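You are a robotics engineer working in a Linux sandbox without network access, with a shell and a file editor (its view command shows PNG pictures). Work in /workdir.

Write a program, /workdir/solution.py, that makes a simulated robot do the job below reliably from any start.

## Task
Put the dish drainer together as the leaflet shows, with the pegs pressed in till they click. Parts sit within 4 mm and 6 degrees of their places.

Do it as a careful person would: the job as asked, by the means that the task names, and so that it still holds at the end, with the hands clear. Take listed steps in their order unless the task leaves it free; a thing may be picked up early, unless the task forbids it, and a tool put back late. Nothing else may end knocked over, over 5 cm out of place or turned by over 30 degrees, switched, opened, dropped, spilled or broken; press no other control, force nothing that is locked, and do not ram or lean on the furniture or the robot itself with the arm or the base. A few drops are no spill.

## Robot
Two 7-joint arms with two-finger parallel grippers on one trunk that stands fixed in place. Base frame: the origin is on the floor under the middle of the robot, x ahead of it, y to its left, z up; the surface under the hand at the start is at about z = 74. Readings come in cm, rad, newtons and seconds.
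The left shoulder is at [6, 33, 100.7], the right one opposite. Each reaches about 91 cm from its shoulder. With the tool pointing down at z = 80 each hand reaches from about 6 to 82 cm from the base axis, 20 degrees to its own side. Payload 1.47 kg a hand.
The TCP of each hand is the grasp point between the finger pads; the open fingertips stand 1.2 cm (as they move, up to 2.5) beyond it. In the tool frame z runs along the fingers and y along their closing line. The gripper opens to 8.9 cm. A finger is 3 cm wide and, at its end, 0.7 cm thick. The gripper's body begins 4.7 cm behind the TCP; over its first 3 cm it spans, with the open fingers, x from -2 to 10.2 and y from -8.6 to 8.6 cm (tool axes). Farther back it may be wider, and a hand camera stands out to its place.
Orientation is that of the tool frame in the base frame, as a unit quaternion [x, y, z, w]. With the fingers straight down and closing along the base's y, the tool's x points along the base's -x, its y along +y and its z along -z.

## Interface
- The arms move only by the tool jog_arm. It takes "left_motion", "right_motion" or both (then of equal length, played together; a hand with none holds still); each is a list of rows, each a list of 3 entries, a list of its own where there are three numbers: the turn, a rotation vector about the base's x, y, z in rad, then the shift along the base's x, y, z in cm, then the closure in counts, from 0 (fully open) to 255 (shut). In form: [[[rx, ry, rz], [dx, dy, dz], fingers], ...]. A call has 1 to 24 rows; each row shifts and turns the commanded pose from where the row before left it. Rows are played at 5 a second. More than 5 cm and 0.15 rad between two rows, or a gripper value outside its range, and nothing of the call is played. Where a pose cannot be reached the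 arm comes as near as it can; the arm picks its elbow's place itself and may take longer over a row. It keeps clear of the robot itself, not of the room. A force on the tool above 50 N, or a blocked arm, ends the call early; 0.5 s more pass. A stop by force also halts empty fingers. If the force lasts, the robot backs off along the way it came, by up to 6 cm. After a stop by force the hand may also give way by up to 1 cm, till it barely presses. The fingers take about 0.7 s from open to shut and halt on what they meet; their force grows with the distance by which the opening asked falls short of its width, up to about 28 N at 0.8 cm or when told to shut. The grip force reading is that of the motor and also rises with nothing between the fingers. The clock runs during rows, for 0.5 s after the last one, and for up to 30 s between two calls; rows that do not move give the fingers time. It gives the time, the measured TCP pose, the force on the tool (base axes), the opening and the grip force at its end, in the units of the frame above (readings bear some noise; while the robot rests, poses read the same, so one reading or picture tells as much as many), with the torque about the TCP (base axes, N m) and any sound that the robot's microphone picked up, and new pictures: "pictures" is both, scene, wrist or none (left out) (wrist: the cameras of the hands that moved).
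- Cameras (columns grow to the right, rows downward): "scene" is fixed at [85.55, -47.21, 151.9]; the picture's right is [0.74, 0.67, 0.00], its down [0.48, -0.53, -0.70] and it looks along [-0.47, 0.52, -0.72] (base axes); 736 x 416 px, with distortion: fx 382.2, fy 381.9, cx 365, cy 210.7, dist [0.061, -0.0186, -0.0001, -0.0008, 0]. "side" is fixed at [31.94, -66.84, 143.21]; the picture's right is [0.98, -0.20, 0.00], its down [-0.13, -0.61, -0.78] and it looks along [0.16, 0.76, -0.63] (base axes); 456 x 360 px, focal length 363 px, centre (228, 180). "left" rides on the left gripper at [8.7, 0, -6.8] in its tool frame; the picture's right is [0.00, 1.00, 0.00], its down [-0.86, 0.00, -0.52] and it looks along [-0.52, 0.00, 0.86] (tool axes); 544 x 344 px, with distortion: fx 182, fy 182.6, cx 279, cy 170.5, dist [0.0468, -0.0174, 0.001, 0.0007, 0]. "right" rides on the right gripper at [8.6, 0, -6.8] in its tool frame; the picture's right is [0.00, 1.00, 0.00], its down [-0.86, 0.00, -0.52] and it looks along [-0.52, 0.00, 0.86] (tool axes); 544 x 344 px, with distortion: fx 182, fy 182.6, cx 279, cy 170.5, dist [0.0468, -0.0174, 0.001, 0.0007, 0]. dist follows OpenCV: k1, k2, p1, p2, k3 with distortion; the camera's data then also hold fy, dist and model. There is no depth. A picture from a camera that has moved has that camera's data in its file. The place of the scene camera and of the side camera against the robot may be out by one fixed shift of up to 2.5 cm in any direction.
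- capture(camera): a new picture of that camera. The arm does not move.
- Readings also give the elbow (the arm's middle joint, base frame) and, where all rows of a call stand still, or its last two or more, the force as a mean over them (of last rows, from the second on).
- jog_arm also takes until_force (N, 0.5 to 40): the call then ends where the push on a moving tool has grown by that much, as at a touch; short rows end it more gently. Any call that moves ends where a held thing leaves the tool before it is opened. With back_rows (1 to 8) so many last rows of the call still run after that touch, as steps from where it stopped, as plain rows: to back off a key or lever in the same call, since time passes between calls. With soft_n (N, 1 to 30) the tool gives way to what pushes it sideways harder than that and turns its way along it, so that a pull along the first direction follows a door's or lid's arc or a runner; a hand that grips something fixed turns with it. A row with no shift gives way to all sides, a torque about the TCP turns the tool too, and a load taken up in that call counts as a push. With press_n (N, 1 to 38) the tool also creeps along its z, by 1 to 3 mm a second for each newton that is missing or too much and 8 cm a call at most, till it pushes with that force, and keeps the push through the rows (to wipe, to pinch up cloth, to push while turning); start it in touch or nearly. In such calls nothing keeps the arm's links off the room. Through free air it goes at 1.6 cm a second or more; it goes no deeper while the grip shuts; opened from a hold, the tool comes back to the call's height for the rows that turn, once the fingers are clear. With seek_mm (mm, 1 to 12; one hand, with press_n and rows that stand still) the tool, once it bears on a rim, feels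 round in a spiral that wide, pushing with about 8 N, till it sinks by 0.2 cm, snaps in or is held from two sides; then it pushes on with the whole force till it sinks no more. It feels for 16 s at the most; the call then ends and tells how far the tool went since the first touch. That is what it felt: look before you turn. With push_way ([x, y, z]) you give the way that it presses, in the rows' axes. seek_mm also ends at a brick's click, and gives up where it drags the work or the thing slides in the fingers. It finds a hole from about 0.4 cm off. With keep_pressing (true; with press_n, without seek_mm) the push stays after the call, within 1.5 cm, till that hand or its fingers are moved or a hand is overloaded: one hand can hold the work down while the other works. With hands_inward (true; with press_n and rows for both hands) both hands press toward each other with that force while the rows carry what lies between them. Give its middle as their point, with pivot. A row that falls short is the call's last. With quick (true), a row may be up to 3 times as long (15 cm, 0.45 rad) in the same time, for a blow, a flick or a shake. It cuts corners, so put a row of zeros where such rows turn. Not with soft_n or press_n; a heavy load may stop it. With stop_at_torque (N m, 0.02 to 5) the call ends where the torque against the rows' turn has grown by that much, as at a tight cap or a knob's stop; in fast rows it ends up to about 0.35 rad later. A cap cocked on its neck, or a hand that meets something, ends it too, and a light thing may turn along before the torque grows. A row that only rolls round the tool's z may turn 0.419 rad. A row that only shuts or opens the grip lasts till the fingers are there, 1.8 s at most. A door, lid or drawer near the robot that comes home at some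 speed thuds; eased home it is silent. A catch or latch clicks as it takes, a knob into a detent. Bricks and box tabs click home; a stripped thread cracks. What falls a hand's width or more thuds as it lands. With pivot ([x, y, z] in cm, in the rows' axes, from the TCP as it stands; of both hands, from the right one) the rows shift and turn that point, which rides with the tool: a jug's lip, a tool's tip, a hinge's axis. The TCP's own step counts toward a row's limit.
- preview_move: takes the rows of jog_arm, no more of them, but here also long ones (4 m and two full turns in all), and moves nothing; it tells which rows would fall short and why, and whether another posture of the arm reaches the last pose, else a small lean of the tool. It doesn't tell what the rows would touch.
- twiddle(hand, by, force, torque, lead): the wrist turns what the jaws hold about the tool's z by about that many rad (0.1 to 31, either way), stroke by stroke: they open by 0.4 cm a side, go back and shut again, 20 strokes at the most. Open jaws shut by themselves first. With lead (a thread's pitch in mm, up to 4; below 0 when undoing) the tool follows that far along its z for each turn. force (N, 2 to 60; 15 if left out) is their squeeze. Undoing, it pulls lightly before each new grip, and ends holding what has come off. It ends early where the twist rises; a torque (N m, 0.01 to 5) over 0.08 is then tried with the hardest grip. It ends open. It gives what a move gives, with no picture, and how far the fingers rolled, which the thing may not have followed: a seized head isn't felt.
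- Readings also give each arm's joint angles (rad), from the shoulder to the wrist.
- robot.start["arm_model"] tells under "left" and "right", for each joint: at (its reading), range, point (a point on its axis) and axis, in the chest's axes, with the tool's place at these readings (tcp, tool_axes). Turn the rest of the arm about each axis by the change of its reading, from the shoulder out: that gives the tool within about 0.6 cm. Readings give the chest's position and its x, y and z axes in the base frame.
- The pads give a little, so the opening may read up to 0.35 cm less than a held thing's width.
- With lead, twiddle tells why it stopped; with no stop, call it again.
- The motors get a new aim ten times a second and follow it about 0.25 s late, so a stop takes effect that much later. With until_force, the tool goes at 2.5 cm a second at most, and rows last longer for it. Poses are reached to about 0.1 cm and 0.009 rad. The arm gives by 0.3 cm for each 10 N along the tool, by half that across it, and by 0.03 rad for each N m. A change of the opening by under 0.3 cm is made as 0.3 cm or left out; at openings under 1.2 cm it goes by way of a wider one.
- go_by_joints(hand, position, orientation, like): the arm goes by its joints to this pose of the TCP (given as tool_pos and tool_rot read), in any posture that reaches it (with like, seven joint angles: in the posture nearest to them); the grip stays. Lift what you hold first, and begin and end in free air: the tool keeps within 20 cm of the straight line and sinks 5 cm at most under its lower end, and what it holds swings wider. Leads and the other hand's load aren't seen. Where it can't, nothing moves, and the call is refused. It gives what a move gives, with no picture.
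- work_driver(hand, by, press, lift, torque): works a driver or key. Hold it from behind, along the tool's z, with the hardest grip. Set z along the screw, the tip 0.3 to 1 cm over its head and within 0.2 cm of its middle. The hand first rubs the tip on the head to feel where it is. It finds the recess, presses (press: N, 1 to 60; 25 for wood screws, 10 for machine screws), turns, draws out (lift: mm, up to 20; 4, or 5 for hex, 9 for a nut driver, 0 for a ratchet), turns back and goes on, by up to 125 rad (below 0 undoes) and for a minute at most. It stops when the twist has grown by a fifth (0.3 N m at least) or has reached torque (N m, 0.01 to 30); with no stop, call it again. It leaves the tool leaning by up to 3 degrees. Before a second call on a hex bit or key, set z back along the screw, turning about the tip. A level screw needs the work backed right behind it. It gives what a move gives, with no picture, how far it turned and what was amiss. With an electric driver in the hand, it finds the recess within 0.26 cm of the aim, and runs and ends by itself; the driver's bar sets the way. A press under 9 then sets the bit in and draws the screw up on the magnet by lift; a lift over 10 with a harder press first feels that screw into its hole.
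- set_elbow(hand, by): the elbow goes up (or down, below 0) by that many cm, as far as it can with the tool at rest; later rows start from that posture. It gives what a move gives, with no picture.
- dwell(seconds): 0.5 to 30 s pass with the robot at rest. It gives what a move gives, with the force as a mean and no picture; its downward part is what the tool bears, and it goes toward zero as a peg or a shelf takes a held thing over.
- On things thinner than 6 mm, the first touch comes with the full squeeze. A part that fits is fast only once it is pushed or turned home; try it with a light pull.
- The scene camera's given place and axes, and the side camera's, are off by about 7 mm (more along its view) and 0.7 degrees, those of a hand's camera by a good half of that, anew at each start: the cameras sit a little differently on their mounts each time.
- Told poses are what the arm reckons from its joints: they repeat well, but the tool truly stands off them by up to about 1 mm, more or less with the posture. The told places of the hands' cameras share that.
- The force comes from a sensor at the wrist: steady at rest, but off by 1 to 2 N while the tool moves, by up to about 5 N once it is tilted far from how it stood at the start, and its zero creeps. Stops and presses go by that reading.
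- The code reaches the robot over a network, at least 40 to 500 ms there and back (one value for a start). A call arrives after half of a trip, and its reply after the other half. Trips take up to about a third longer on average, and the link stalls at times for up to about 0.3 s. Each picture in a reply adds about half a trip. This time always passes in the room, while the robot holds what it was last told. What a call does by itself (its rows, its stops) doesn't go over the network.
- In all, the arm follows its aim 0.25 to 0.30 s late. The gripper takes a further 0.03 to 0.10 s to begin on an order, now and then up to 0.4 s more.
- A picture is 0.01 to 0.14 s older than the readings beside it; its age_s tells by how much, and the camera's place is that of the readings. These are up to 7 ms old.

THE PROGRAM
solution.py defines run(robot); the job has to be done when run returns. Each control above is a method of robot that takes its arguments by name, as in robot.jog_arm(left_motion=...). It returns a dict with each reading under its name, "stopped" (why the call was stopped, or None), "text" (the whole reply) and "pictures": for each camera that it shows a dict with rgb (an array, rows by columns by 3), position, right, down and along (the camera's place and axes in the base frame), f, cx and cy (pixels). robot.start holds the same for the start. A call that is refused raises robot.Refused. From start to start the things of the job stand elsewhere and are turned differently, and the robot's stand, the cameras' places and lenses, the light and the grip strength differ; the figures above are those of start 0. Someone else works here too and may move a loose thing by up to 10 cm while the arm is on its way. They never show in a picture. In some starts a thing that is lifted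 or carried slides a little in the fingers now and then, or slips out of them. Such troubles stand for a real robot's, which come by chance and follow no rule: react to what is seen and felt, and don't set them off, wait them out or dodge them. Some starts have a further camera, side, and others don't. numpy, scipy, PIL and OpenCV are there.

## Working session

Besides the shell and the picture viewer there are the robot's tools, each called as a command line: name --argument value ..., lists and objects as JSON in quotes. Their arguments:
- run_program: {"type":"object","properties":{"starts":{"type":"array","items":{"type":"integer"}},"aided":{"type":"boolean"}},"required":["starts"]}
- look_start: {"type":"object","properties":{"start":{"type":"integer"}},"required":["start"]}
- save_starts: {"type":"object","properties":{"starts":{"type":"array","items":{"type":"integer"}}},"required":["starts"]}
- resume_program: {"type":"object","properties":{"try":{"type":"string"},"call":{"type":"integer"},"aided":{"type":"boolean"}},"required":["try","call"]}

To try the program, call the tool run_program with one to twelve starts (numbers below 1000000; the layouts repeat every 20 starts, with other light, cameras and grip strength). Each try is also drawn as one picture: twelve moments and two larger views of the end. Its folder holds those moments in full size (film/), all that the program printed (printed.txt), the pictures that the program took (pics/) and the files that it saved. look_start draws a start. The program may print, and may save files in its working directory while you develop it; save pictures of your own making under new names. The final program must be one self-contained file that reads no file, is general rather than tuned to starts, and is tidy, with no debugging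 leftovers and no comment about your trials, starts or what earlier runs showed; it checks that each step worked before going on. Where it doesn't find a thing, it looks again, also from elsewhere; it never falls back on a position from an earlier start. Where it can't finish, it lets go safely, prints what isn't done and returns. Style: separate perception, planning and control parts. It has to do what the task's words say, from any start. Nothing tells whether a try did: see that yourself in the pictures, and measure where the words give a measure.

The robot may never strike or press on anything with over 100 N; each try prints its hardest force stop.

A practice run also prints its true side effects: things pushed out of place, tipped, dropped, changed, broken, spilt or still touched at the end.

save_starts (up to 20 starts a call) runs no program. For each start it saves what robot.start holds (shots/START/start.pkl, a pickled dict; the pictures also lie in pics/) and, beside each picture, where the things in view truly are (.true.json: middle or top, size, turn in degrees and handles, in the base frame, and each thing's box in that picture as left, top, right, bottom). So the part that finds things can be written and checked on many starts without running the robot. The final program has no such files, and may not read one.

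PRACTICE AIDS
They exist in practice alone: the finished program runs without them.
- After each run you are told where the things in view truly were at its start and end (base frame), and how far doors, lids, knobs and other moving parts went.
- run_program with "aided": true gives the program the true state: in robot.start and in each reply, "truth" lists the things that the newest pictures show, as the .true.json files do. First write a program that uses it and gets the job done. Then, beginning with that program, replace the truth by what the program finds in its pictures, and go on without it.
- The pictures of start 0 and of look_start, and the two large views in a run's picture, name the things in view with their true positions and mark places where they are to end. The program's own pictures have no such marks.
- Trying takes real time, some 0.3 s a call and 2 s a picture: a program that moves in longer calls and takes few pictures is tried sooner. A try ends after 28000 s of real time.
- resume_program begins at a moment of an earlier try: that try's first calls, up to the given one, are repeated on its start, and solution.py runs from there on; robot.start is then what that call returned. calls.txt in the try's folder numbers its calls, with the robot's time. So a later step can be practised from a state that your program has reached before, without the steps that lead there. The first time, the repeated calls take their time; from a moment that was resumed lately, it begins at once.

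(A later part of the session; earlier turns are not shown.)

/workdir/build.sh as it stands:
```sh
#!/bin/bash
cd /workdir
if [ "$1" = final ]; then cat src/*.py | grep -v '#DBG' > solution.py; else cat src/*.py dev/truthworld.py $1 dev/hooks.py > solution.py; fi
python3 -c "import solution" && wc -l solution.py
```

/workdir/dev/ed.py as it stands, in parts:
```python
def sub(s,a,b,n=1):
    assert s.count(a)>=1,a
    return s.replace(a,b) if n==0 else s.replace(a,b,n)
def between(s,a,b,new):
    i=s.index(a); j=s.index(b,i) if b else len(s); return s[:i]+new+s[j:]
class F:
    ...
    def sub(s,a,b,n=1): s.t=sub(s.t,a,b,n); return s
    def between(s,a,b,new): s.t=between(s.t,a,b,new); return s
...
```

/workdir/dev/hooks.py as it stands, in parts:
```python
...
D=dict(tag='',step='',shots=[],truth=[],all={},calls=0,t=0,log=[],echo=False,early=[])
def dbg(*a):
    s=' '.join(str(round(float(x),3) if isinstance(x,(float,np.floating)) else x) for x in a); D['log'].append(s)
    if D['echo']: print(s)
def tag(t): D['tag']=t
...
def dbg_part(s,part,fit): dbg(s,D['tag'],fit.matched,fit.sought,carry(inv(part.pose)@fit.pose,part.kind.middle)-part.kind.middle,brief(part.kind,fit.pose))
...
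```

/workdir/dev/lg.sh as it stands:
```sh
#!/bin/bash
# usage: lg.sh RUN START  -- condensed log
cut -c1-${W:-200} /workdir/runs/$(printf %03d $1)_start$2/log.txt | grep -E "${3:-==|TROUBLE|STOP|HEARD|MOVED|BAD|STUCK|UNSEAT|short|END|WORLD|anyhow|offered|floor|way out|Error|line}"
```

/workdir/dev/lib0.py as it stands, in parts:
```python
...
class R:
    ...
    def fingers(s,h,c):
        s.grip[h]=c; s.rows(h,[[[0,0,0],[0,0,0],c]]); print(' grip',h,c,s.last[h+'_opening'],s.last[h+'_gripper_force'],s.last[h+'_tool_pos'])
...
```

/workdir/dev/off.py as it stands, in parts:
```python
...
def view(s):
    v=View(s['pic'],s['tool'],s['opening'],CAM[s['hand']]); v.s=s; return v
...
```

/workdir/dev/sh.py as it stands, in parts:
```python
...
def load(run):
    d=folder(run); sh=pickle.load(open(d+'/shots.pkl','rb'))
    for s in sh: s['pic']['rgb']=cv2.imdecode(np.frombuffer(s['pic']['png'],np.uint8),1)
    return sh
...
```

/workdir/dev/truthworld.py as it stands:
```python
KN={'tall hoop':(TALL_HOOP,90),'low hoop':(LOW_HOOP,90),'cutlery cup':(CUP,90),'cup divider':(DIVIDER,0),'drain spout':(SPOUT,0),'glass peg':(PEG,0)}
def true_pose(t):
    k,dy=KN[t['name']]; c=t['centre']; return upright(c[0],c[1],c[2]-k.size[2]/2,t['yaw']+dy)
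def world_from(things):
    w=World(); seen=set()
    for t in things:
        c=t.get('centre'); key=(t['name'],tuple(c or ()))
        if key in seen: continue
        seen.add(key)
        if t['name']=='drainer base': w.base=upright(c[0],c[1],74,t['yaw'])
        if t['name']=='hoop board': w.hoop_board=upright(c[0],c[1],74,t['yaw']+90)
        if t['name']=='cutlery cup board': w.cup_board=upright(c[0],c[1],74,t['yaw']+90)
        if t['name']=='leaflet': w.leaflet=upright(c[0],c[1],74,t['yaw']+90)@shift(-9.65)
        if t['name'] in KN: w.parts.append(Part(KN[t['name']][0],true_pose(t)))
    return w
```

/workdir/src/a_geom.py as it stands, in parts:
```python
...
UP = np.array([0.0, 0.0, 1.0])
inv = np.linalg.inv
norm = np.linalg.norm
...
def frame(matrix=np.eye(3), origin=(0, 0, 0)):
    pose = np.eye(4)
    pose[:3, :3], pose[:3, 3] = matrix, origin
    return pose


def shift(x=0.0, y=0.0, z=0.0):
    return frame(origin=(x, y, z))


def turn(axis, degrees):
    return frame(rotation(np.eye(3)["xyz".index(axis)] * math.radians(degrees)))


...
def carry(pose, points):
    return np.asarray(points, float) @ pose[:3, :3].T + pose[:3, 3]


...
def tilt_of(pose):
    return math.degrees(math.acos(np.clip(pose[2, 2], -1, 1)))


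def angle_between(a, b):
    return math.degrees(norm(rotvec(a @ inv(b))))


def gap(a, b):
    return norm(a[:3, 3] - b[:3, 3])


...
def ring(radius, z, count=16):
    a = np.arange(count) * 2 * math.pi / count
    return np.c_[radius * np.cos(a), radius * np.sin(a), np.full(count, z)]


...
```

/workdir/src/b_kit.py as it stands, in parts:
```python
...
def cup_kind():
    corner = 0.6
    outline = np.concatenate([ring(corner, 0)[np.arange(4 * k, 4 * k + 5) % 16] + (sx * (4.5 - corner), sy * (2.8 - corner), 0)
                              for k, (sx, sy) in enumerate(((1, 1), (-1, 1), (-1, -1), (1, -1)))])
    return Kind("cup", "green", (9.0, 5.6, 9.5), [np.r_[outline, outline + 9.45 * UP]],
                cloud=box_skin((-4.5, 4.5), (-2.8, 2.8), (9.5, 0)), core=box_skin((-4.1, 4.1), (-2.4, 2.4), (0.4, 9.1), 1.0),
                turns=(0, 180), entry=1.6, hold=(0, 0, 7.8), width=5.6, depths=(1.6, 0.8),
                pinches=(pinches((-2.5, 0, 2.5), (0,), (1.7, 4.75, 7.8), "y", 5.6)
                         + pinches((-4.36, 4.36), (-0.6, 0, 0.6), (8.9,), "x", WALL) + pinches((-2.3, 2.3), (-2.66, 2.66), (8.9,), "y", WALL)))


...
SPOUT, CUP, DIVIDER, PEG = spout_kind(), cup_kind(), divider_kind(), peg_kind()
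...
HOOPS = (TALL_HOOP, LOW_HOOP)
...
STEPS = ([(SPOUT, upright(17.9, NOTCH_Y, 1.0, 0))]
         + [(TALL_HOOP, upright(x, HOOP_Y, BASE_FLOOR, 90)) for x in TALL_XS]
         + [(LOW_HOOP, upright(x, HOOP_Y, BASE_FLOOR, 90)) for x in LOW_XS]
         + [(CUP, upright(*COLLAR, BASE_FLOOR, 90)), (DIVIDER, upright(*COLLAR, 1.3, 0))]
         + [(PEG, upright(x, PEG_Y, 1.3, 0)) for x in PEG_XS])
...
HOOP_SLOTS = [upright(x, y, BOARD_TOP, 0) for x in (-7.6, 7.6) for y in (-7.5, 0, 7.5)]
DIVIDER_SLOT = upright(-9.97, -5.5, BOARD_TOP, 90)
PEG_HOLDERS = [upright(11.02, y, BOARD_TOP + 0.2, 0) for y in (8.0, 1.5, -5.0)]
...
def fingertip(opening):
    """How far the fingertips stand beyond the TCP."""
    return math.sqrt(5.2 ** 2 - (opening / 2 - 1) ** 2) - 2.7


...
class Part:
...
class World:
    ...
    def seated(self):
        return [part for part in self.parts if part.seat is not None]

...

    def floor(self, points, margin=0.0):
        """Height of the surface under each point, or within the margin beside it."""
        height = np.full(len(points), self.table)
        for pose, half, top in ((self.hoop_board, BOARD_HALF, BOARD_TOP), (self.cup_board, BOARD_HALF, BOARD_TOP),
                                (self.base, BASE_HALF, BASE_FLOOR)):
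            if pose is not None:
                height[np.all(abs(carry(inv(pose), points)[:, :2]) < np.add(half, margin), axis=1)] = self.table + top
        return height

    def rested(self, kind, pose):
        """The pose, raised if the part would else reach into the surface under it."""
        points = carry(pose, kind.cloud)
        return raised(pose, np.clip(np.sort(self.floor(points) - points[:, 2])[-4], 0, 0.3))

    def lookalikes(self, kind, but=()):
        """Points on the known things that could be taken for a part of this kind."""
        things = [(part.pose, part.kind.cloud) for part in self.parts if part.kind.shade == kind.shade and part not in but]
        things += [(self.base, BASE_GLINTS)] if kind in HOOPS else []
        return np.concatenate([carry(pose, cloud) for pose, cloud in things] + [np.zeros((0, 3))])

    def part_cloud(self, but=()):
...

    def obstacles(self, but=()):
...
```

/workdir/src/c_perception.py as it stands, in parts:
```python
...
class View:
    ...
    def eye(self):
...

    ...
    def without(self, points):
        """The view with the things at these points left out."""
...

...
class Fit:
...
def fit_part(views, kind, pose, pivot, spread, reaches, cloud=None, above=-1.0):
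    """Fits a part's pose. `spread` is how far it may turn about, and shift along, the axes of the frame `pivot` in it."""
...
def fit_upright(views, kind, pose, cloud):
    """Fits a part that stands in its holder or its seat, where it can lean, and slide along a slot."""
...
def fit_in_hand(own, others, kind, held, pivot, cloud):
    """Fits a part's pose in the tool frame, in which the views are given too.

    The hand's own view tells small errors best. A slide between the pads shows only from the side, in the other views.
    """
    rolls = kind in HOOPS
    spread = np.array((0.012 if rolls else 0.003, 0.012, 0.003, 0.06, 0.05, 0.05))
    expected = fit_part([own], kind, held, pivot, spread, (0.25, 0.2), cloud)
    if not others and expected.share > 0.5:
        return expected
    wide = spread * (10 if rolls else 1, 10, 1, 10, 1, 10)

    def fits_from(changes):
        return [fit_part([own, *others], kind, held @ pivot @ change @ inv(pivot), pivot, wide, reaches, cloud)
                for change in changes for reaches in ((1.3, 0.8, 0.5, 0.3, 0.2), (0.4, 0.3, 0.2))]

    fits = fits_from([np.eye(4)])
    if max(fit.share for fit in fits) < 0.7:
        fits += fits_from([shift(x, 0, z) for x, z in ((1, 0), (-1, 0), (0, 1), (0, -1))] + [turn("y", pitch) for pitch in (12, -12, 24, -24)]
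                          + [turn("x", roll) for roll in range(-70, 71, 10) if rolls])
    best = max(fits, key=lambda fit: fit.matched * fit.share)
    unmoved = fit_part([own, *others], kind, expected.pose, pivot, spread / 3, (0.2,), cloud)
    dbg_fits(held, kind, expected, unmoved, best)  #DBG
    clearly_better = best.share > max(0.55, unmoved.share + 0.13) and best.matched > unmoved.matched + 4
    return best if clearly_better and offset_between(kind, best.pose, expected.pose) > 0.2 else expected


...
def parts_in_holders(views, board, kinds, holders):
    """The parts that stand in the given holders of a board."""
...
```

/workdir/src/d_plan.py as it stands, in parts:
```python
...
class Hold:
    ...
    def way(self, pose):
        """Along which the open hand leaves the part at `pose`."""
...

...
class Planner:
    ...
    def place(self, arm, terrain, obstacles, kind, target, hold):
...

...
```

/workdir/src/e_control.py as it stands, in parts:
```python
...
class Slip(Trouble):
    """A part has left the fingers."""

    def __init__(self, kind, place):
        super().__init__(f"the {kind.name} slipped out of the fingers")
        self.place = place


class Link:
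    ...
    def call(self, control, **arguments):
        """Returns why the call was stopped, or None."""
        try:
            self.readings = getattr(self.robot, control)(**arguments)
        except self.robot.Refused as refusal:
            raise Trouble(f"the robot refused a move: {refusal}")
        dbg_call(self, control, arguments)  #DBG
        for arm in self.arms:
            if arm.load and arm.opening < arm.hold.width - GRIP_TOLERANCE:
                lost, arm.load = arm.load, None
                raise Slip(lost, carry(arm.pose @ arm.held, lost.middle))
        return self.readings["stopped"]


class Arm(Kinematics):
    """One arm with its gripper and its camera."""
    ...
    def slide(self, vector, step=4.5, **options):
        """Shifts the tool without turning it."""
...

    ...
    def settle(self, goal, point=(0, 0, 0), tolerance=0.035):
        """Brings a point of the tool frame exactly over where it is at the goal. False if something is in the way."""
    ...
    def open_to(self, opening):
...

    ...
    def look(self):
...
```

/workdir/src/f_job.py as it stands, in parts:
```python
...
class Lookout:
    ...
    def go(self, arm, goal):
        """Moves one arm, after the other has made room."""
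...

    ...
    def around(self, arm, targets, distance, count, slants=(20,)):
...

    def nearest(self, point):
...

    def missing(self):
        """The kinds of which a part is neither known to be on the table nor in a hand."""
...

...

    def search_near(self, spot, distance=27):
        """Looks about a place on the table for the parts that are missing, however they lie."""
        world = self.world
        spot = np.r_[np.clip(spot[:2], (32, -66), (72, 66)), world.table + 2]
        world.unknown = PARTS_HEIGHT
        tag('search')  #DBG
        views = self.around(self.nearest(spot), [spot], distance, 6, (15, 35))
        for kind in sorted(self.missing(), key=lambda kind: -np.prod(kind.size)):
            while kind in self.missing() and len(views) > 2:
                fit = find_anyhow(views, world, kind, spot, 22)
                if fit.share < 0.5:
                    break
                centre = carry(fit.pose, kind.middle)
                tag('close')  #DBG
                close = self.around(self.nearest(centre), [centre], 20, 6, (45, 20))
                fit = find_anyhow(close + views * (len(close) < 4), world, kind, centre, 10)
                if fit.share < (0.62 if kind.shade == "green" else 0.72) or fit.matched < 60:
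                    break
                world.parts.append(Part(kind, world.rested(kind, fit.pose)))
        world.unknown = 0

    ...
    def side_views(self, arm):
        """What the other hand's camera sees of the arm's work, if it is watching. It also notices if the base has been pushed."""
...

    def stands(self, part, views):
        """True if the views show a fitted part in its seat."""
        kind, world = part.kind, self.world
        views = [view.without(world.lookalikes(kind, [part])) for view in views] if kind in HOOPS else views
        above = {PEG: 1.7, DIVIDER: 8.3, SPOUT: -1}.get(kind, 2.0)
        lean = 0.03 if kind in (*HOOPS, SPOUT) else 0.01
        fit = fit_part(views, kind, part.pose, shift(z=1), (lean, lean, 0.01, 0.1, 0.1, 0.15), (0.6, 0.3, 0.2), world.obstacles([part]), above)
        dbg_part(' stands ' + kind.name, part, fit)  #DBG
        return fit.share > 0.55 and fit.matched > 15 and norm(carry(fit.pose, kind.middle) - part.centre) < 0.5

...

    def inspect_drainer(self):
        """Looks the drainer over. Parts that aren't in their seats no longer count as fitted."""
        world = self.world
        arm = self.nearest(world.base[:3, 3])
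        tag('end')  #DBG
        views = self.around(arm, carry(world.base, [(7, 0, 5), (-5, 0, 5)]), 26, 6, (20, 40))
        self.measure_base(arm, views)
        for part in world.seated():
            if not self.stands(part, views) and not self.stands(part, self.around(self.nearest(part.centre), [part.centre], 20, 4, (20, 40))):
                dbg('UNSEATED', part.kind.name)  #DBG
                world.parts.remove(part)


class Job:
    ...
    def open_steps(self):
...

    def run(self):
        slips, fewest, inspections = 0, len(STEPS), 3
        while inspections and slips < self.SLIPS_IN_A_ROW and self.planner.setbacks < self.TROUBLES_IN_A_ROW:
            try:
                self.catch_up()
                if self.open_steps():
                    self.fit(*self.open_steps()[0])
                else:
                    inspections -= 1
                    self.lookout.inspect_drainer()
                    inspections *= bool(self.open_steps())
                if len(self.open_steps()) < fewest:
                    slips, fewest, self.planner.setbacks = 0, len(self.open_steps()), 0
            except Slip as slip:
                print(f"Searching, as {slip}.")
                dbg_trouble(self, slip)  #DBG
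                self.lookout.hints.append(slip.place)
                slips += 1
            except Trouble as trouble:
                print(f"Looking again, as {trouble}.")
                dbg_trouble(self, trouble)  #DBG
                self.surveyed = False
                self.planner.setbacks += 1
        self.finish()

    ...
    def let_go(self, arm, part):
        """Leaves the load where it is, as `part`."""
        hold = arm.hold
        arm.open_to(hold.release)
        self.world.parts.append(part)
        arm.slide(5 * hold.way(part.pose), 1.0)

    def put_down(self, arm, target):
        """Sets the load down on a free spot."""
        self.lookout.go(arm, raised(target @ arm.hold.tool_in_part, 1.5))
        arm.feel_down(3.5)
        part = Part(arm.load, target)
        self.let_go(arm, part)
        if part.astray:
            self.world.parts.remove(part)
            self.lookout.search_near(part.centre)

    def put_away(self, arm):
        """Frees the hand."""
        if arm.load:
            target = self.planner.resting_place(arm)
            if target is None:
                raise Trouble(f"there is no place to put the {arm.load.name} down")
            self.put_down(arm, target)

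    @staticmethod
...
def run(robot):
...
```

```bash
cd /workdir && cp -r src /tmp/src_v3 && cat dev/ed.py && PYTHONPATH=dev python3 - <<'E'
from ed import F
with F('b_') as f:
    f.sub('''    corner = 0.6
    outline = np.concatenate([ring(corner, 0)[np.arange(4 * k, 4 * k + 5) % 16] + (sx * (4.5 - corner), sy * (2.8 - corner), 0)''','''    corner = 0.55
    outline = np.concatenate([ring(corner, 0)[np.arange(4 * k, 4 * k + 5) % 16] + (sx * (4.45 - corner), sy * (2.75 - corner), 0)''')
    f.sub("outline + 9.45 * UP","outline + 9.4 * UP")
    f.sub('''    def floor(self, points''','''    def empty_holders(self):
        """(the kinds that it is for, pose) of each holder in which no part is known to stand."""
        holders = ([(HOOPS, self.hoop_board @ slot) for slot in HOOP_SLOTS] + [((DIVIDER,), self.cup_board @ DIVIDER_SLOT)]
                   + [((PEG,), self.cup_board @ holder) for holder in PEG_HOLDERS])
        return [(kinds, pose) for kinds, pose in holders if all(gap(part.pose, pose) > 3 for part in self.parts if part.in_holder)]

    def floor(self, points''')
with F('c_') as f:
    f.sub('''    fits = fits_from([np.eye(4)])
    if max(fit.share for fit in fits) < 0.7:
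        fits += fits_from([shift(x, 0, z) for x, z in ((1, 0), (-1, 0), (0, 1), (0, -1))] + [turn("y", pitch) for pitch in (12, -12, 24, -24)]
                          + [turn("x", roll) for roll in range(-70, 71, 10) if rolls])''','''    fits = fits_from([shift(x, 0, z) for x, z in ((0, 0), (1, 0), (-1, 0), (0, 1), (0, -1))])
    if max(fit.share for fit in fits) < 0.7:
        fits += fits_from([turn("y", pitch) for pitch in (12, -12, 24, -24)] + [turn("x", roll) for roll in range(-70, 71, 10) if rolls])''')
with F('f_') as f:
    f.sub('''        views = self.around(self.nearest(spot), [spot], distance, 6, (15, 35))
''','''        views = self.around(self.nearest(spot), [spot], distance, 6, (15, 35))
        self.check_holders(views, spot)
''')
    f.sub('''    def search_near(self, spot''','''    def check_holders(self, views, spot):
        """Finds the parts that have dropped back into the holders near a place."""
        world = self.world
        for kinds, holder in world.empty_holders():
            kinds = [kind for kind in kinds if kind in self.missing()]
            for part in parts_in_holders(views, holder, kinds, [np.eye(4)]) if kinds and norm((holder[:3, 3] - spot)[:2]) < 14 else ():
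                fit = fit_upright(views, part.kind, part.pose, world.part_cloud())
                dbg_part(' in holder', part, fit)  #DBG
                if fit.share > 0.55 and fit.matched > 30:
                    world.parts.append(replace(part, pose=fit.pose))

    def search_near(self, spot''')
    f.between('    def stands(self, part, views):','    def inspect_drainer','''    def standing(self, part, views):
        """A fitted part's pose if the views show it in its seat, else None."""
        kind, world = part.kind, self.world
        views = [view.without(world.lookalikes(kind, [part])) for view in views] if kind in HOOPS else views
        above = {PEG: 1.7, DIVIDER: 8.3, SPOUT: -1}.get(kind, 2.0)
        lean = 0.03 if kind in (*HOOPS, SPOUT) else 0.01
        fit = fit_part(views, kind, part.pose, shift(z=1), (lean, lean, 0.01, 0.1, 0.1, 0.15), (0.6, 0.3, 0.2), world.obstacles([part]), above)
        dbg_part(' stands ' + kind.name, part, fit)  #DBG
        offset = carry(fit.pose, kind.middle) - part.centre
        return fit.pose if fit.share > 0.55 and fit.matched > 15 and norm(offset[:2]) < 0.5 and offset[2] < 0.4 else None

    def confirm(self, arm, part, views):
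        """A fitted part's pose as the views show it, or else a look from all round. If it isn't in its seat, it counts as lost."""
        pose = self.standing(part, views)
        if pose is None:
            tag('again')  #DBG
            pose = self.standing(part, self.around(arm, [part.centre], 20, 4, (20, 40)))
        if pose is None:
            self.world.parts.remove(part)
            raise Slip(f"the {part.kind.name} isn't in its seat", part.centre)
        return pose

''')
    f.sub('''            if not self.stands(part, views) and not self.stands(part, self.around(self.nearest(part.centre), [part.centre], 20, 4, (20, 40))):
                dbg('UNSEATED', part.kind.name)  #DBG
                world.parts.remove(part)
''','''            self.confirm(self.nearest(part.centre), part, views)
''')
    f.sub('''        """Looks the drainer over. Parts that aren't in their seats no longer count as fitted."""''','''        """Checks that all the fitted parts are still in their seats."""''')
    f.sub('''        self.let_go(arm, part)
        self.lookout.confirm(arm, part)
''','''        hold = arm.hold
        self.let_go(arm, part)
        for attempt in range(3):
            tag('out')  #DBG
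            pose = self.lookout.confirm(arm, part, [arm.look(), *self.lookout.side_views(arm)])
            if kind not in HOOPS or tilt_of(pose) < 1.6 or attempt == 2:
                break
            self.straighten(arm, part, hold)

    def straighten(self, arm, part, hold):
        """Stands a hoop up that leans in its bores, by nipping its bar with the fingertips."""
        dbg('== straighten')  #DBG
        kind, attitude = part.kind, (part.pose @ hold.tool_in_part)[:3, :3]
        tool = frame(attitude, carry(part.pose, kind.hold)) @ shift(z=1.0 - fingertip(kind.width))
        above = shift(*(4 * hold.way(part.pose))) @ tool
        arm.open_to(3.0)
        if gap(arm.pose, above) > 3:
            self.lookout.go(arm, above)
        if arm.settle(above, tolerance=0.15) and arm.settle(tool, inv(tool)[:3] @ part.pose @ (*kind.hold, 1)):
            arm.open_to(0)
            arm.open_to(hold.release)
        arm.slide(5.5 * hold.way(part.pose), 1.0)
''')
    f.sub('''        slips, fewest, inspections = 0, len(STEPS), 3
        while inspections and slips''','''        slips, fewest, finished = 0, len(STEPS), False
        while not finished and slips''')
    f.sub('''                    inspections -= 1
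                    self.lookout.inspect_drainer()
                    inspections *= bool(self.open_steps())
''','''                    self.lookout.inspect_drainer()
                    finished = True
''')
with F('e_') as f:
    f.sub('''    """A part has left the fingers."""

    def __init__(self, kind, place):
        super().__init__(f"the {kind.name} slipped out of the fingers")''','''    """A part has got away, near a known place."""

    def __init__(self, text, place):
        super().__init__(text)''')
    f.sub("raise Slip(lost, carry(","raise Slip(f\"the {lost.name} slipped out of the fingers\", carry(")
E
cat > dev/exp3.py <<'E'
# deliberate drops during the carry, to exercise the recovery
DROP=dict(left=None,rng=None)
PLAN={'spout':1,'tall hoop':2,'low hoop':1,'cup':1,'divider':1,'peg':2}
_jog=Arm.jog
def jog(self,steps,**options):
    if DROP['left'] is None:
        DROP['left']=dict(PLAN); DROP['rng']=np.random.default_rng(int(self.link.robot.start['left_tool_pos'][0]*100)); DROP['done']=set()
    n=len(D['world'].seated()) if 'world' in D else 0
    if self.load and D['tag']=='hover' and len(steps)>=5 and not options and DROP['left'][self.load.name]>0 and n not in DROP['done']:
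        DROP['left'][self.load.name]-=1; DROP['done'].add(n)
        k=int(DROP['rng'].integers(1,min(len(steps),22)-1)); op=int(255*(1-min(8.9,self.hold.width+3)/8.9))
        rows=[[np.asarray(a,float).tolist(),np.asarray(b,float).tolist(),255 if i<k else op] for i,(a,b) in enumerate(steps[:k+2])]
        self.link.call('jog_arm',**{f'{self.hand}_motion':rows})
        dbg('== DROP',self.load.name,k,len(steps),self.pose[:3,3]); D['drop']=self.load.name
        self.link.call('jog_arm',**{f'{self.hand}_motion':[[[0,0,0],[0,0,0],op]]*4})
        self.link.call('jog_arm',**{f'{self.hand}_motion':[[[0,0,0],[0,0,0],255]]})
    return _jog(self,steps,**options)
Arm.jog=jog
E
./build.sh dev/exp3.py
```

```text
def sub(s,a,b,n=1):
    assert s.count(a)>=1,a
    return s.replace(a,b) if n==0 else s.replace(a,b,n)
def between(s,a,b,new):
    i=s.index(a); j=s.index(b,i) if b else len(s); return s[:i]+new+s[j:]
class F:
    def __init__(s,n): s.p=[p for p in __import__('glob').glob('/workdir/src/*.py')+__import__('glob').glob('/workdir/dev/hooks.py') if p.split('/')[-1].startswith(n)][0]; s.t=open(s.p).read()
    def sub(s,a,b,n=1): s.t=sub(s.t,a,b,n); return s
    def between(s,a,b,new): s.t=between(s.t,a,b,new); return s
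    def __enter__(s): return s
    def __exit__(s,e,*a):
        if e is None: open(s.p,'w').write(s.t)
2540 solution.py
```

```bash
cd /workdir && PYTHONPATH=dev python3 - <<'E'
from ed import F
with F('b_') as f:
    f.sub('''    def lookalikes(self, kind''','''    def open_steps(self):
        return [(kind, seat) for kind, seat in STEPS
                if not any(part.kind is kind and gap(part.seat, seat) < 0.1 for part in self.seated())]

    def add_found(self, kind, pose):
        """Takes note of a part that was missing. It counts as fitted if it has fallen right into a seat."""
        for seat in (seat @ turn("z", angle) for step, seat in self.open_steps() if step is kind for angle in kind.turns):
            offset = carry(pose, kind.middle) - carry(self.base @ seat, kind.middle)
            if norm(offset[:2]) < 0.45 and offset[2] < 0.25 and (tilt_of(pose) if kind is PEG else angle_between(pose, self.base @ seat)) < 7:
                self.parts.append(Part(kind, self.base @ seat, seat))
                return
        self.parts.append(Part(kind, self.rested(kind, pose)))

    def lookalikes(self, kind''')
with F('f_') as f:
    f.sub("world.parts.append(Part(kind, world.rested(kind, fit.pose)))","world.add_found(kind, fit.pose)")
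    f.between("    def open_steps(self):","    def run(self):","")
    f.sub("self.open_steps()","self.world.open_steps()",0)
E
./build.sh dev/exp3.py
```

```text
2549 solution.py
```

run_program --starts '[0,1]' --aided true

```text
start 0: the program ran to its end; ended at 2931 s after 1751 calls; force stops 0; side effects: none; picture: runs/015_start0/film.png
truly, at the start (base frame, cm): drainer base middle [45.8, 7.8, 75.6], turned -165.0 degrees; tall hoop middle [57.4, 53.1, 79.8], turned -96.0 degrees; tall hoop middle [55.9, 38.2, 79.8], turned -96.0 degrees; tall hoop middle [41.6, 47.2, 79.8], turned -96.0 degrees; tall hoop middle [40.8, 39.7, 79.8], turned -96.0 degrees; low hoop middle [56.7, 45.6, 78.1], turned -96.0 degrees; low hoop middle [42.3, 54.7, 78.1], turned -96.0 degrees; cutlery cup middle [35.3, -16.4, 79.6], turned 44.0 degrees; cup divider middle [40.5, -30.7, 80.5], turned -87.0 degrees; drain spout middle [53.1, -31.5, 76.0], turned 34.0 degrees; glass peg middle [60.8, -16.2, 80.8], turned 93.0 degrees; glass peg middle [61.1, -22.7, 80.8], turned 93.0 degrees; glass peg middle [61.5, -29.2, 80.8], turned 93.0 degrees; cutlery cup board middle [50.2, -24.7, 75.7], turned -87.0 degrees; leaflet middle [78.6, 6.0, 87.3], turned -87.0 degrees; hoop board middle [49.1, 46.4, 75.6], turned -96.0 degrees
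truly, at the end (base frame, cm): drainer base middle [45.8, 7.8, 75.6], turned -165.0 degrees; tall hoop middle [49.5, 5.6, 79.8], turned -165.0 degrees; tall hoop middle [52.7, 6.4, 79.8], turned -165.0 degrees; tall hoop middle [56.5, 7.5, 79.8], turned -165.0 degrees; tall hoop middle [59.6, 8.3, 79.8], turned -165.0 degrees; low hoop middle [42.3, 3.7, 78.1], turned -165.0 degrees; low hoop middle [45.7, 4.7, 78.1], turned 14.0 degrees; cutlery cup middle [36.1, 0.9, 79.6], turned 15.0 degrees; cup divider middle [36.1, 1.0, 80.9], turned -165.0 degrees; drain spout middle [27.1, 8.5, 75.9], turned -165.0 degrees; glass peg middle [55.1, 17.8, 81.0], turned -49.0 degrees; glass peg middle [43.9, 4.7, 75.7], turned -175.0 degrees; glass peg middle [46.8, 15.8, 81.0], turned 45.0 degrees; hoop board middle [49.1, 46.4, 75.6], turned -96.0 degrees; pepperoni pizza slice middle [51.5, -55.0, 76.0], turned -87.0 degrees
Searching, as the spout slipped out of the fingers.
Searching, as the tall hoop slipped out of the fingers.
Searching, as the tall hoop slipped out of the fingers.
Searching, as the low hoop slipped out of the fingers.
Searching, as the cup slipped out of the fingers.
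Searching, as the divider slipped out of the fingers.
Searching, as the peg slipped out of the fingers.
Looking again, as the hand met something on its way to the peg.
Offering it anew, as the peg can't be made out in the right hand.
Looking again, as the hand didn't get to the peg.
Searching, as the peg slipped out of the fingers.
Looking again, as the peg can't be brought to its place.
Looking again, as the peg can't be brought to its place.
Looking again, as the peg can't be brought to its place.
Looking again, as the peg can't be brought to its place.
Looking again, as the peg can't be brought to its place.
Looking again, as the peg can't be brought to its place.
Looking again, as the peg can't be brought to its place.
Looking again, as the peg can't be brought to its place.
Not fitted: peg

start 1: the program ran to its end; ended at 3143 s after 1639 calls; force stops 0; side effects: none; picture: runs/015_start1/film.png
truly, at the start (base frame, cm): drainer base middle [60.3, 1.8, 75.6], turned -15.0 degrees; tall hoop middle [72.0, 42.1, 79.8], turned -90.0 degrees; tall hoop middle [72.0, 27.1, 79.8], turned -90.0 degrees; tall hoop middle [56.8, 34.6, 79.8], turned -90.0 degrees; tall hoop middle [56.8, 27.1, 79.8], turned -90.0 degrees; low hoop middle [72.0, 34.6, 78.1], turned -90.0 degrees; low hoop middle [56.8, 42.1, 78.1], turned -90.0 degrees; cutlery cup middle [44.9, -23.6, 79.4], turned 158.0 degrees; cup divider middle [51.4, -40.0, 80.5], turned -92.0 degrees; drain spout middle [60.5, -44.4, 76.0], turned -148.0 degrees; glass peg middle [72.9, -27.2, 80.8], turned 88.0 degrees; glass peg middle [72.6, -33.7, 80.8], turned 88.0 degrees; glass peg middle [72.4, -40.2, 80.8], turned 88.0 degrees; cutlery cup board middle [61.6, -34.8,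 75.7], turned -92.0 degrees
truly, at the end (base frame, cm): drainer base middle [60.3, 1.8, 75.6], turned -15.0 degrees; tall hoop middle [55.0, 6.4, 79.8], turned -15.0 degrees; tall hoop middle [58.1, 5.5, 79.8], turned 165.0 degrees; tall hoop middle [51.5, 7.3, 79.8], turned 165.0 degrees; tall hoop middle [48.0, 8.3, 79.8], turned 165.0 degrees; low hoop middle [61.9, 4.4, 78.1], turned 165.0 degrees; low hoop middle [65.4, 3.6, 78.1], turned -15.0 degrees; cutlery cup middle [57.4, -5.1, 79.7], turned -105.0 degrees; cup divider middle [51.4, -40.0, 80.5], turned -92.0 degrees; drain spout middle [76.1, -8.2, 75.9], turned -15.0 degrees; glass peg middle [72.9, -27.2, 80.8], turned 88.0 degrees; glass peg middle [72.6, -33.7, 80.8], turned 88.0 degrees; glass peg middle [72.4, -40.2, 80.8], turned 88.0 degrees
Searching, as the spout slipped out of the fingers.
Searching, as the tall hoop slipped out of the fingers.
Searching, as the tall hoop slipped out of the fingers.
Searching, as the low hoop slipped out of the fingers.
Searching, as the cup slipped out of the fingers.
Looking again, as the hand met something on its way to the cup.
Looking again, as the hand met something on its way to the cup.
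Looking again, as the hand met something on its way to the cup.
Looking again, as the hand met something on its way to the cup.
Looking again, as the hand met something on its way to the cup.
Looking again, as the hand met something on its way to the cup.
Looking again, as the hand met something on its way to the cup.
Looking again, as the hand met something on its way to the cup.
Not fitted: cup, divider, peg, peg, peg
```

```bash
cd /workdir; W=210 dev/lg.sh 15 0 "==|TROUBLE|STOP|MOVED|STUCK|short|END|WORLD|anyhow|offered|floor|way out|Error|in holder" | sed 's/stopped in row//; s/the commanded pose is now the measured one//'
```

```text
WORLD t 150.2 12 base T d=[-0.08 -0.11] yaw=0.0
== 0spo_ right cost 1.8 lean 10 w 3.4 at [0.56 0.   1.3 ] fitting True aside False t 150.2 call 91
== DROP spout 13 25 [46.54 -9.84 91.06]
TROUBLE 0spo_hover the spout slipped out of the fingers call 119
 anyhow spout [(351, 440), (296, 473), (297, 483), (313, 493), (334, 439), (245, 456), (300, 477), (348, 450), (343, 437)] T d=[-0.02 -0.05  0.18] yaw=0.5 tilt=11/12.9
 anyhow spout [(353, 489), (353, 479), (290, 528), (284, 511), (227, 521), (233, 487), (301, 525), (299, 524), (351, 487)] T d=[ 0.   -0.05  0.06] yaw=-0.1 tilt=11/13.4
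== 0spo_ right cost 0.4 lean 8 w 3.4 at [0.56 0.   1.3 ] fitting True aside False t 243.2 call 147
  MOVED drain spout [27.1  8.6 80. ] [27.1  8.5 75.9] -165.0 4 0spo_out call 182
== 1tal_ left cost 0.0 lean 20 w 0.6 at [0.  0.  9.5] fitting True aside False t 312.9 call 183
== DROP tall hoop 2 21 [41.11 37.68 98.25]
TROUBLE 1tal_hover the tall hoop slipped out of the fingers call 200
 anyhow tall hoop [(234, 251), (234, 251), (147, 242), (234, 251), (169, 260), (129, 217)] T d=[-0.07  0.06  0.02] yaw=36.0 tilt=90/88.7
 anyhow tall hoop [(229, 245), (230, 245), (155, 250), (144, 225), (154, 249), (207, 288)] T d=[ 0.07 -0.05 -0.  ] yaw=35.9 tilt=90/89.9
== 1tal_ left cost 1.6 lean 15 w 0.6 at [-5.5   0.    5.32] fitting False aside False t 399.4 call 237
 way out [-1.35 -0.78  1.25]
== hand over to right cost 0.0 fitting True w 0.6 at [0.  0.  9.5] leans 43 43 call 260
 offered 4 117 153 1 0.562 T d=[-0.07 -0.05 -0.03] yaw=0.4 tilt=63/62.3
 offered 5 147 188 1 0.166 T d=[-0.09 -0.12  0.01] yaw=0.2 tilt=63/62.0
 offered 6 177 221 1 0.135 T d=[-0.09 -0.17  0.04] yaw=-0.1 tilt=63/61.9
== 2tal_ left cost 0.0 lean 20 w 0.6 at [0.  0.  9.5] fitting True aside False t 518.9 call 305
== DROP tall hoop 4 14 [42.61 36.56 97.79]
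TROUBLE 2tal_hover the tall hoop slipped out of the fingers call 321
 anyhow tall hoop [(247, 264), (190, 300), (185, 269), (247, 264), (246, 264), (190, 299)] T d=[ 0.08 -0.17  0.15] yaw=-39.4 tilt=100/99.5
 anyhow tall hoop [(268, 281), (268, 281), (219, 319), (210, 320), (268, 281), (201, 277)] T d=[ 0.1  -0.14  0.1 ] yaw=-39.2 tilt=100/99.2
== 2tal_ left cost 1.9 lean 0 w 0.6 at [5.5 0.  6.5] fitting False aside False t 578.5 call 345
== hand over to right cost 0.0 fitting True w 0.6 at [0.  0.  9.5] leans 40 40 call 364
 offered 4 110 143 21 0.661 T d=[0.05 0.21 0.14] yaw=9.0 tilt=60/58.4
 offered 5 132 175 1 0.132 T d=[0.02 0.17 0.08] yaw=8.7 tilt=60/58.7
 offered 6 157 205 1 0.059 T d=[0.05 0.18 0.08] yaw=8.5 tilt=60/59.0
== straighten
== straighten
== 3tal_ left cost 0.0 lean 20 w 0.6 at [0.  0.  9.5] fitting True aside False t 713.8 call 428
== 4tal_ left cost 0.0 lean 20 w 0.6 at [0.  0.  9.5] fitting True aside False t 764.7 call 459
== 5low_ left cost 0.0 lean 20 w 0.6 at [0.  0.  6.1] fitting True aside False t 818.7 call 495
== DROP low hoop 8 16 [42.   28.69 94.49]
TROUBLE 5low_hover the low hoop slipped out of the fingers call 517
 anyhow low hoop [(227, 234), (227, 234), (226, 234), (149, 234), (227, 234), (149, 234)] T d=[ 0.16 -0.18  0.04] yaw=57.9 tilt=86/85.1
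 anyhow low hoop [(220, 223), (220, 223), (141, 223), (220, 223), (140, 223), (141, 223)] T d=[ 0.15 -0.16  0.02] yaw=57.6 tilt=86/85.6
== 5low_ left cost 3.2 lean 0 w 0.6 at [-3.8  0.   0.6] fitting False aside False t 884.0 call 541
 floor 0.141 [ 0.8 -0.6  1. ]
== hand over to right cost 0.8 fitting True w 0.6 at [0.  0.  6.1] leans 72 72 call 562
 offered 3 63 72 21 1.513 T d=[-0.33 -0.31  1.26] yaw=20.0 tilt=68/64.3 BAD
 offered 4 77 98 21 0.115 T d=[-0.41 -0.19  1.33] yaw=17.7 tilt=68/63.5 BAD
 offered 5 98 125 21 1.602 T d=[-0.21  0.05  0.  ] yaw=23.0 tilt=68/67.1
== 6low_ left cost 0.0 lean 20 w 0.6 at [0.  0.  6.1] fitting True aside False t 1027.8 call 609
== 7cup_ right cost 0.0 lean 0 w 5.6 at [0.  0.  7.8] fitting True aside False t 1095.7 call 653
== DROP cup 4 25 [ 36.29 -13.64  96.06]
TROUBLE 7cup_hover the cup slipped out of the fingers call 678
 anyhow cup [(355, 452), (232, 454), (203, 455), (353, 452), (366, 450), (214, 453)] T d=[-0.02 -0.03  0.15] yaw=-0.3 tilt=8/7.5
 anyhow cup [(368, 448), (177, 449), (372, 450), (168, 449), (173, 453), (367, 448)] T d=[ 0.02 -0.01  0.02] yaw=-0.3 tilt=8/8.0
== 7cup_ right cost 0.0 lean 8 w 5.6 at [0.  0.  7.8] fitting True aside False t 1173.6 call 703
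  MOVED cutlery cup [35.9  1.  82.9] [36.1  0.8 79.6] 15.0 0 7cup_out call 748
== 8div_ right cost 0.0 lean 0 w 0.3 at [ 0.   0.  10.3] fitting True aside False t 1254.3 call 749
== DROP divider 1 15 [ 40.42 -30.73  98.99]
TROUBLE 8div_hover the divider slipped out of the fingers call 770
 in holder search 206 232 [-0.15  0.01 -0.02] T d=[ 0.04 -0.07  0.02] yaw=0.3 tilt=0/0.3
== 8div_ right cost 0.0 lean 0 w 0.3 at [ 0.   0.  10.3] fitting True aside False t 1306.0 call 782
== 9peg_ right cost 0.2 lean 10 w 1.25 at [0.  0.  9.7] fitting True aside False t 1355.7 call 817
== DROP peg 1 11 [ 60.54 -16.32  98.52]
TROUBLE 9peg_hover the peg slipped out of the fingers call 831
 anyhow peg [(321, 366), (338, 367), (280, 368), (283, 366)] T d=[-0.24 -0.08  0.1 ] yaw=0.0 tilt=99/99.1
 anyhow peg [(378, 438), (335, 434)] T d=[-0.06  0.25  0.08] yaw=0.0 tilt=99/98.7
== 9peg_ right cost 1.1 lean 0 w 1.25 at [0.   0.   5.07] fitting False aside False t 1409.5 call 855
TROUBLE 9peg_pre the hand met something on its way to the peg call 872
WORLD t 1546.1 11 base T d=[-0.08 -0.1 ] yaw=0.3
 anyhow peg [(347, 378), (334, 374), (312, 380), (311, 381), (309, 380), (346, 376)] T d=[0.06 0.33 0.06] yaw=0.0 tilt=99/98.1
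 anyhow peg [(382, 431), (325, 437)] T d=[-0.2  -0.17  0.08] yaw=0.0 tilt=99/98.4
== 9peg_ right cost 1.4 lean 0 w 1.25 at [0.   0.   5.07] fitting False aside False t 1591.1 call 950
 floor -0.017 [-0.3 -0.9  1.4]
== hand over to left cost 0.4 fitting True w 1.25 at [0.  0.  9.7] leans 75 25 call 974
 offered 4 19 30 4 0.396 T d=[-0.09 -0.26 -0.19] yaw=0.0 tilt=25/24.8
TROUBLE 9peg_give the peg can't be made out in the right hand call 987
== hand over to left cost 0.4 fitting True w 1.25 at [0.  0.  9.7] leans 50 50 call 987
 offered 4 27 32 1 0.154 T d=[-0.15 -0.2   0.09] yaw=0.0 tilt=50/50.4
 offered 5 42 50 1 0.144 T d=[-0.12 -0.25 -0.02] yaw=0.0 tilt=50/50.1
 offered 6 72 82 1 0.106 T d=[-0.09 -0.31 -0.1 ] yaw=0.0 tilt=50/50.0
== 10peg_ right cost 0.0 lean 0 w 1.25 at [0.  0.  9.7] fitting True aside False t 1745.5 call 1035
  short right [ 60.94 -22.62  90.89] [36.95 17.78 89.5 ] 73.057 [ 0.95  0.56  0.5   1.95 -1.68  1.42  2.41]
TROUBLE 10peg_out the hand didn't get to the peg call 1040
WORLD t 1873.8 12 base T d=[-0.12 -0.09] yaw=0.3
== 10peg_ right cost 0.0 lean 0 w 1.25 at [0.  0.  9.7] fitting True aside False t 1873.8 call 1101
== DROP peg 17 23 [48.52  4.13 98.34]
TROUBLE 10peg_hover the peg slipped out of the fingers call 1118
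 anyhow peg [(206, 262), (175, 278), (206, 262), (176, 257), (212, 261), (173, 258)] T d=[-0.13 -0.26  0.07] yaw=0.0 tilt=92/94.2
 anyhow peg [(203, 236), (170, 232), (152, 262), (164, 234), (170, 235), (203, 241), (148, 241)] T d=[0.07 0.18 0.22] yaw=0.0 tilt=92/92.9
== 10peg_ right cost 0.2 lean 0 w 1.25 at [0.  0.  9.7] fitting True aside False t 1958.1 call 1152
TROUBLE 10peg_out the peg can't be brought to its place call 1180
WORLD t 2102.9 11 base T d=[-0.09 -0.09] yaw=0.3
 anyhow peg [(195, 227), (186, 223), (164, 231), (156, 237), (165, 228), (157, 227), (189, 224)] T d=[0.03 0.11 0.16] yaw=0.0 tilt=92/93.0
 anyhow peg [(192, 228), (163, 221)] T d=[0.05 0.12 0.17] yaw=0.0 tilt=92/93.1
TROUBLE 10peg_Rclose the peg can't be brought to its place call 1261
WORLD t 2232.6 11 base T d=[-0.14 -0.11] yaw=0.4
 anyhow peg [(150, 228), (203, 227), (203, 225), (151, 229)] T d=[-0.08 -0.14  0.15] yaw=0.0 tilt=92/93.3
 anyhow peg [(183, 221), (147, 214), (132, 243), (152, 218), (196, 220), (192, 225)] T d=[-0.03  0.17  0.17] yaw=0.0 tilt=92/93.3
TROUBLE 10peg_RRclose the peg can't be brought to its place call 1345
WORLD t 2362.2 11 base T d=[-0.14 -0.08] yaw=0.4
 anyhow peg [(196, 225), (155, 222), (187, 225), (130, 235), (165, 225), (179, 215), (154, 216)] T d=[0.09 0.17 0.13] yaw=0.0 tilt=92/93.3
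 anyhow peg [(191, 226), (157, 216), (156, 216), (181, 225)] T d=[0.02 0.17 0.16] yaw=0.0 tilt=92/93.4
TROUBLE 10peg_RRRclose the peg can't be brought to its place call 1428
WORLD t 2494.1 11 base T d=[-0.18 -0.08] yaw=0.4
 anyhow peg [(165, 216), (199, 222), (195, 218), (166, 221), (149, 233), (176, 221), (178, 222), (165, 221)] T d=[-0.02 -0.11  0.16] yaw=0.0 tilt=92/92.9
 anyhow peg [(183, 219), (148, 210), (148, 210), (187, 216)] T d=[-0.11 -0.07  0.15] yaw=0.0 tilt=92/93.5
TROUBLE 10peg_RRRRclose the peg can't be brought to its place call 1509
WORLD t 2622.6 11 base T d=[-0.12 -0.08] yaw=0.4
 anyhow peg [(198, 221), (158, 221), (159, 223), (149, 225), (163, 226), (185, 226), (184, 222)] T d=[0.01 0.14 0.14] yaw=0.0 tilt=92/92.9
 anyhow peg [(191, 225), (154, 217)] T d=[0.   0.13 0.15] yaw=0.0 tilt=92/93.2
TROUBLE 10peg_RRRRRclose the peg can't be brought to its place call 1590
WORLD t 2755.7 11 base T d=[-0.15 -0.09] yaw=0.3
 anyhow peg [(190, 229), (164, 232), (135, 237), (188, 223), (124, 237), (162, 232), (189, 226), (149, 223)] T d=[-0.11  0.06  0.16] yaw=0.0 tilt=92/92.2
 anyhow peg [(183, 215), (190, 217), (151, 211), (145, 213)] T d=[0.05 0.17 0.16] yaw=0.0 tilt=92/93.5
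TROUBLE 10peg_RRRRRRclose the peg can't be brought to its place call 1673
WORLD t 2885.8 11 base T d=[-0.18 -0.09] yaw=0.4
 anyhow peg [(186, 221), (179, 224), (162, 218), (147, 231), (169, 218), (161, 227), (161, 217), (180, 224)] T d=[0.02 0.15 0.2 ] yaw=0.0 tilt=92/92.8
 anyhow peg [(187, 218), (151, 206)] T d=[0.04 0.14 0.18] yaw=0.0 tilt=92/93.6
TROUBLE 10peg_RRRRRRRclose the peg can't be brought to its place call 1749
END t 2930.6 calls 1751 pics 578
```

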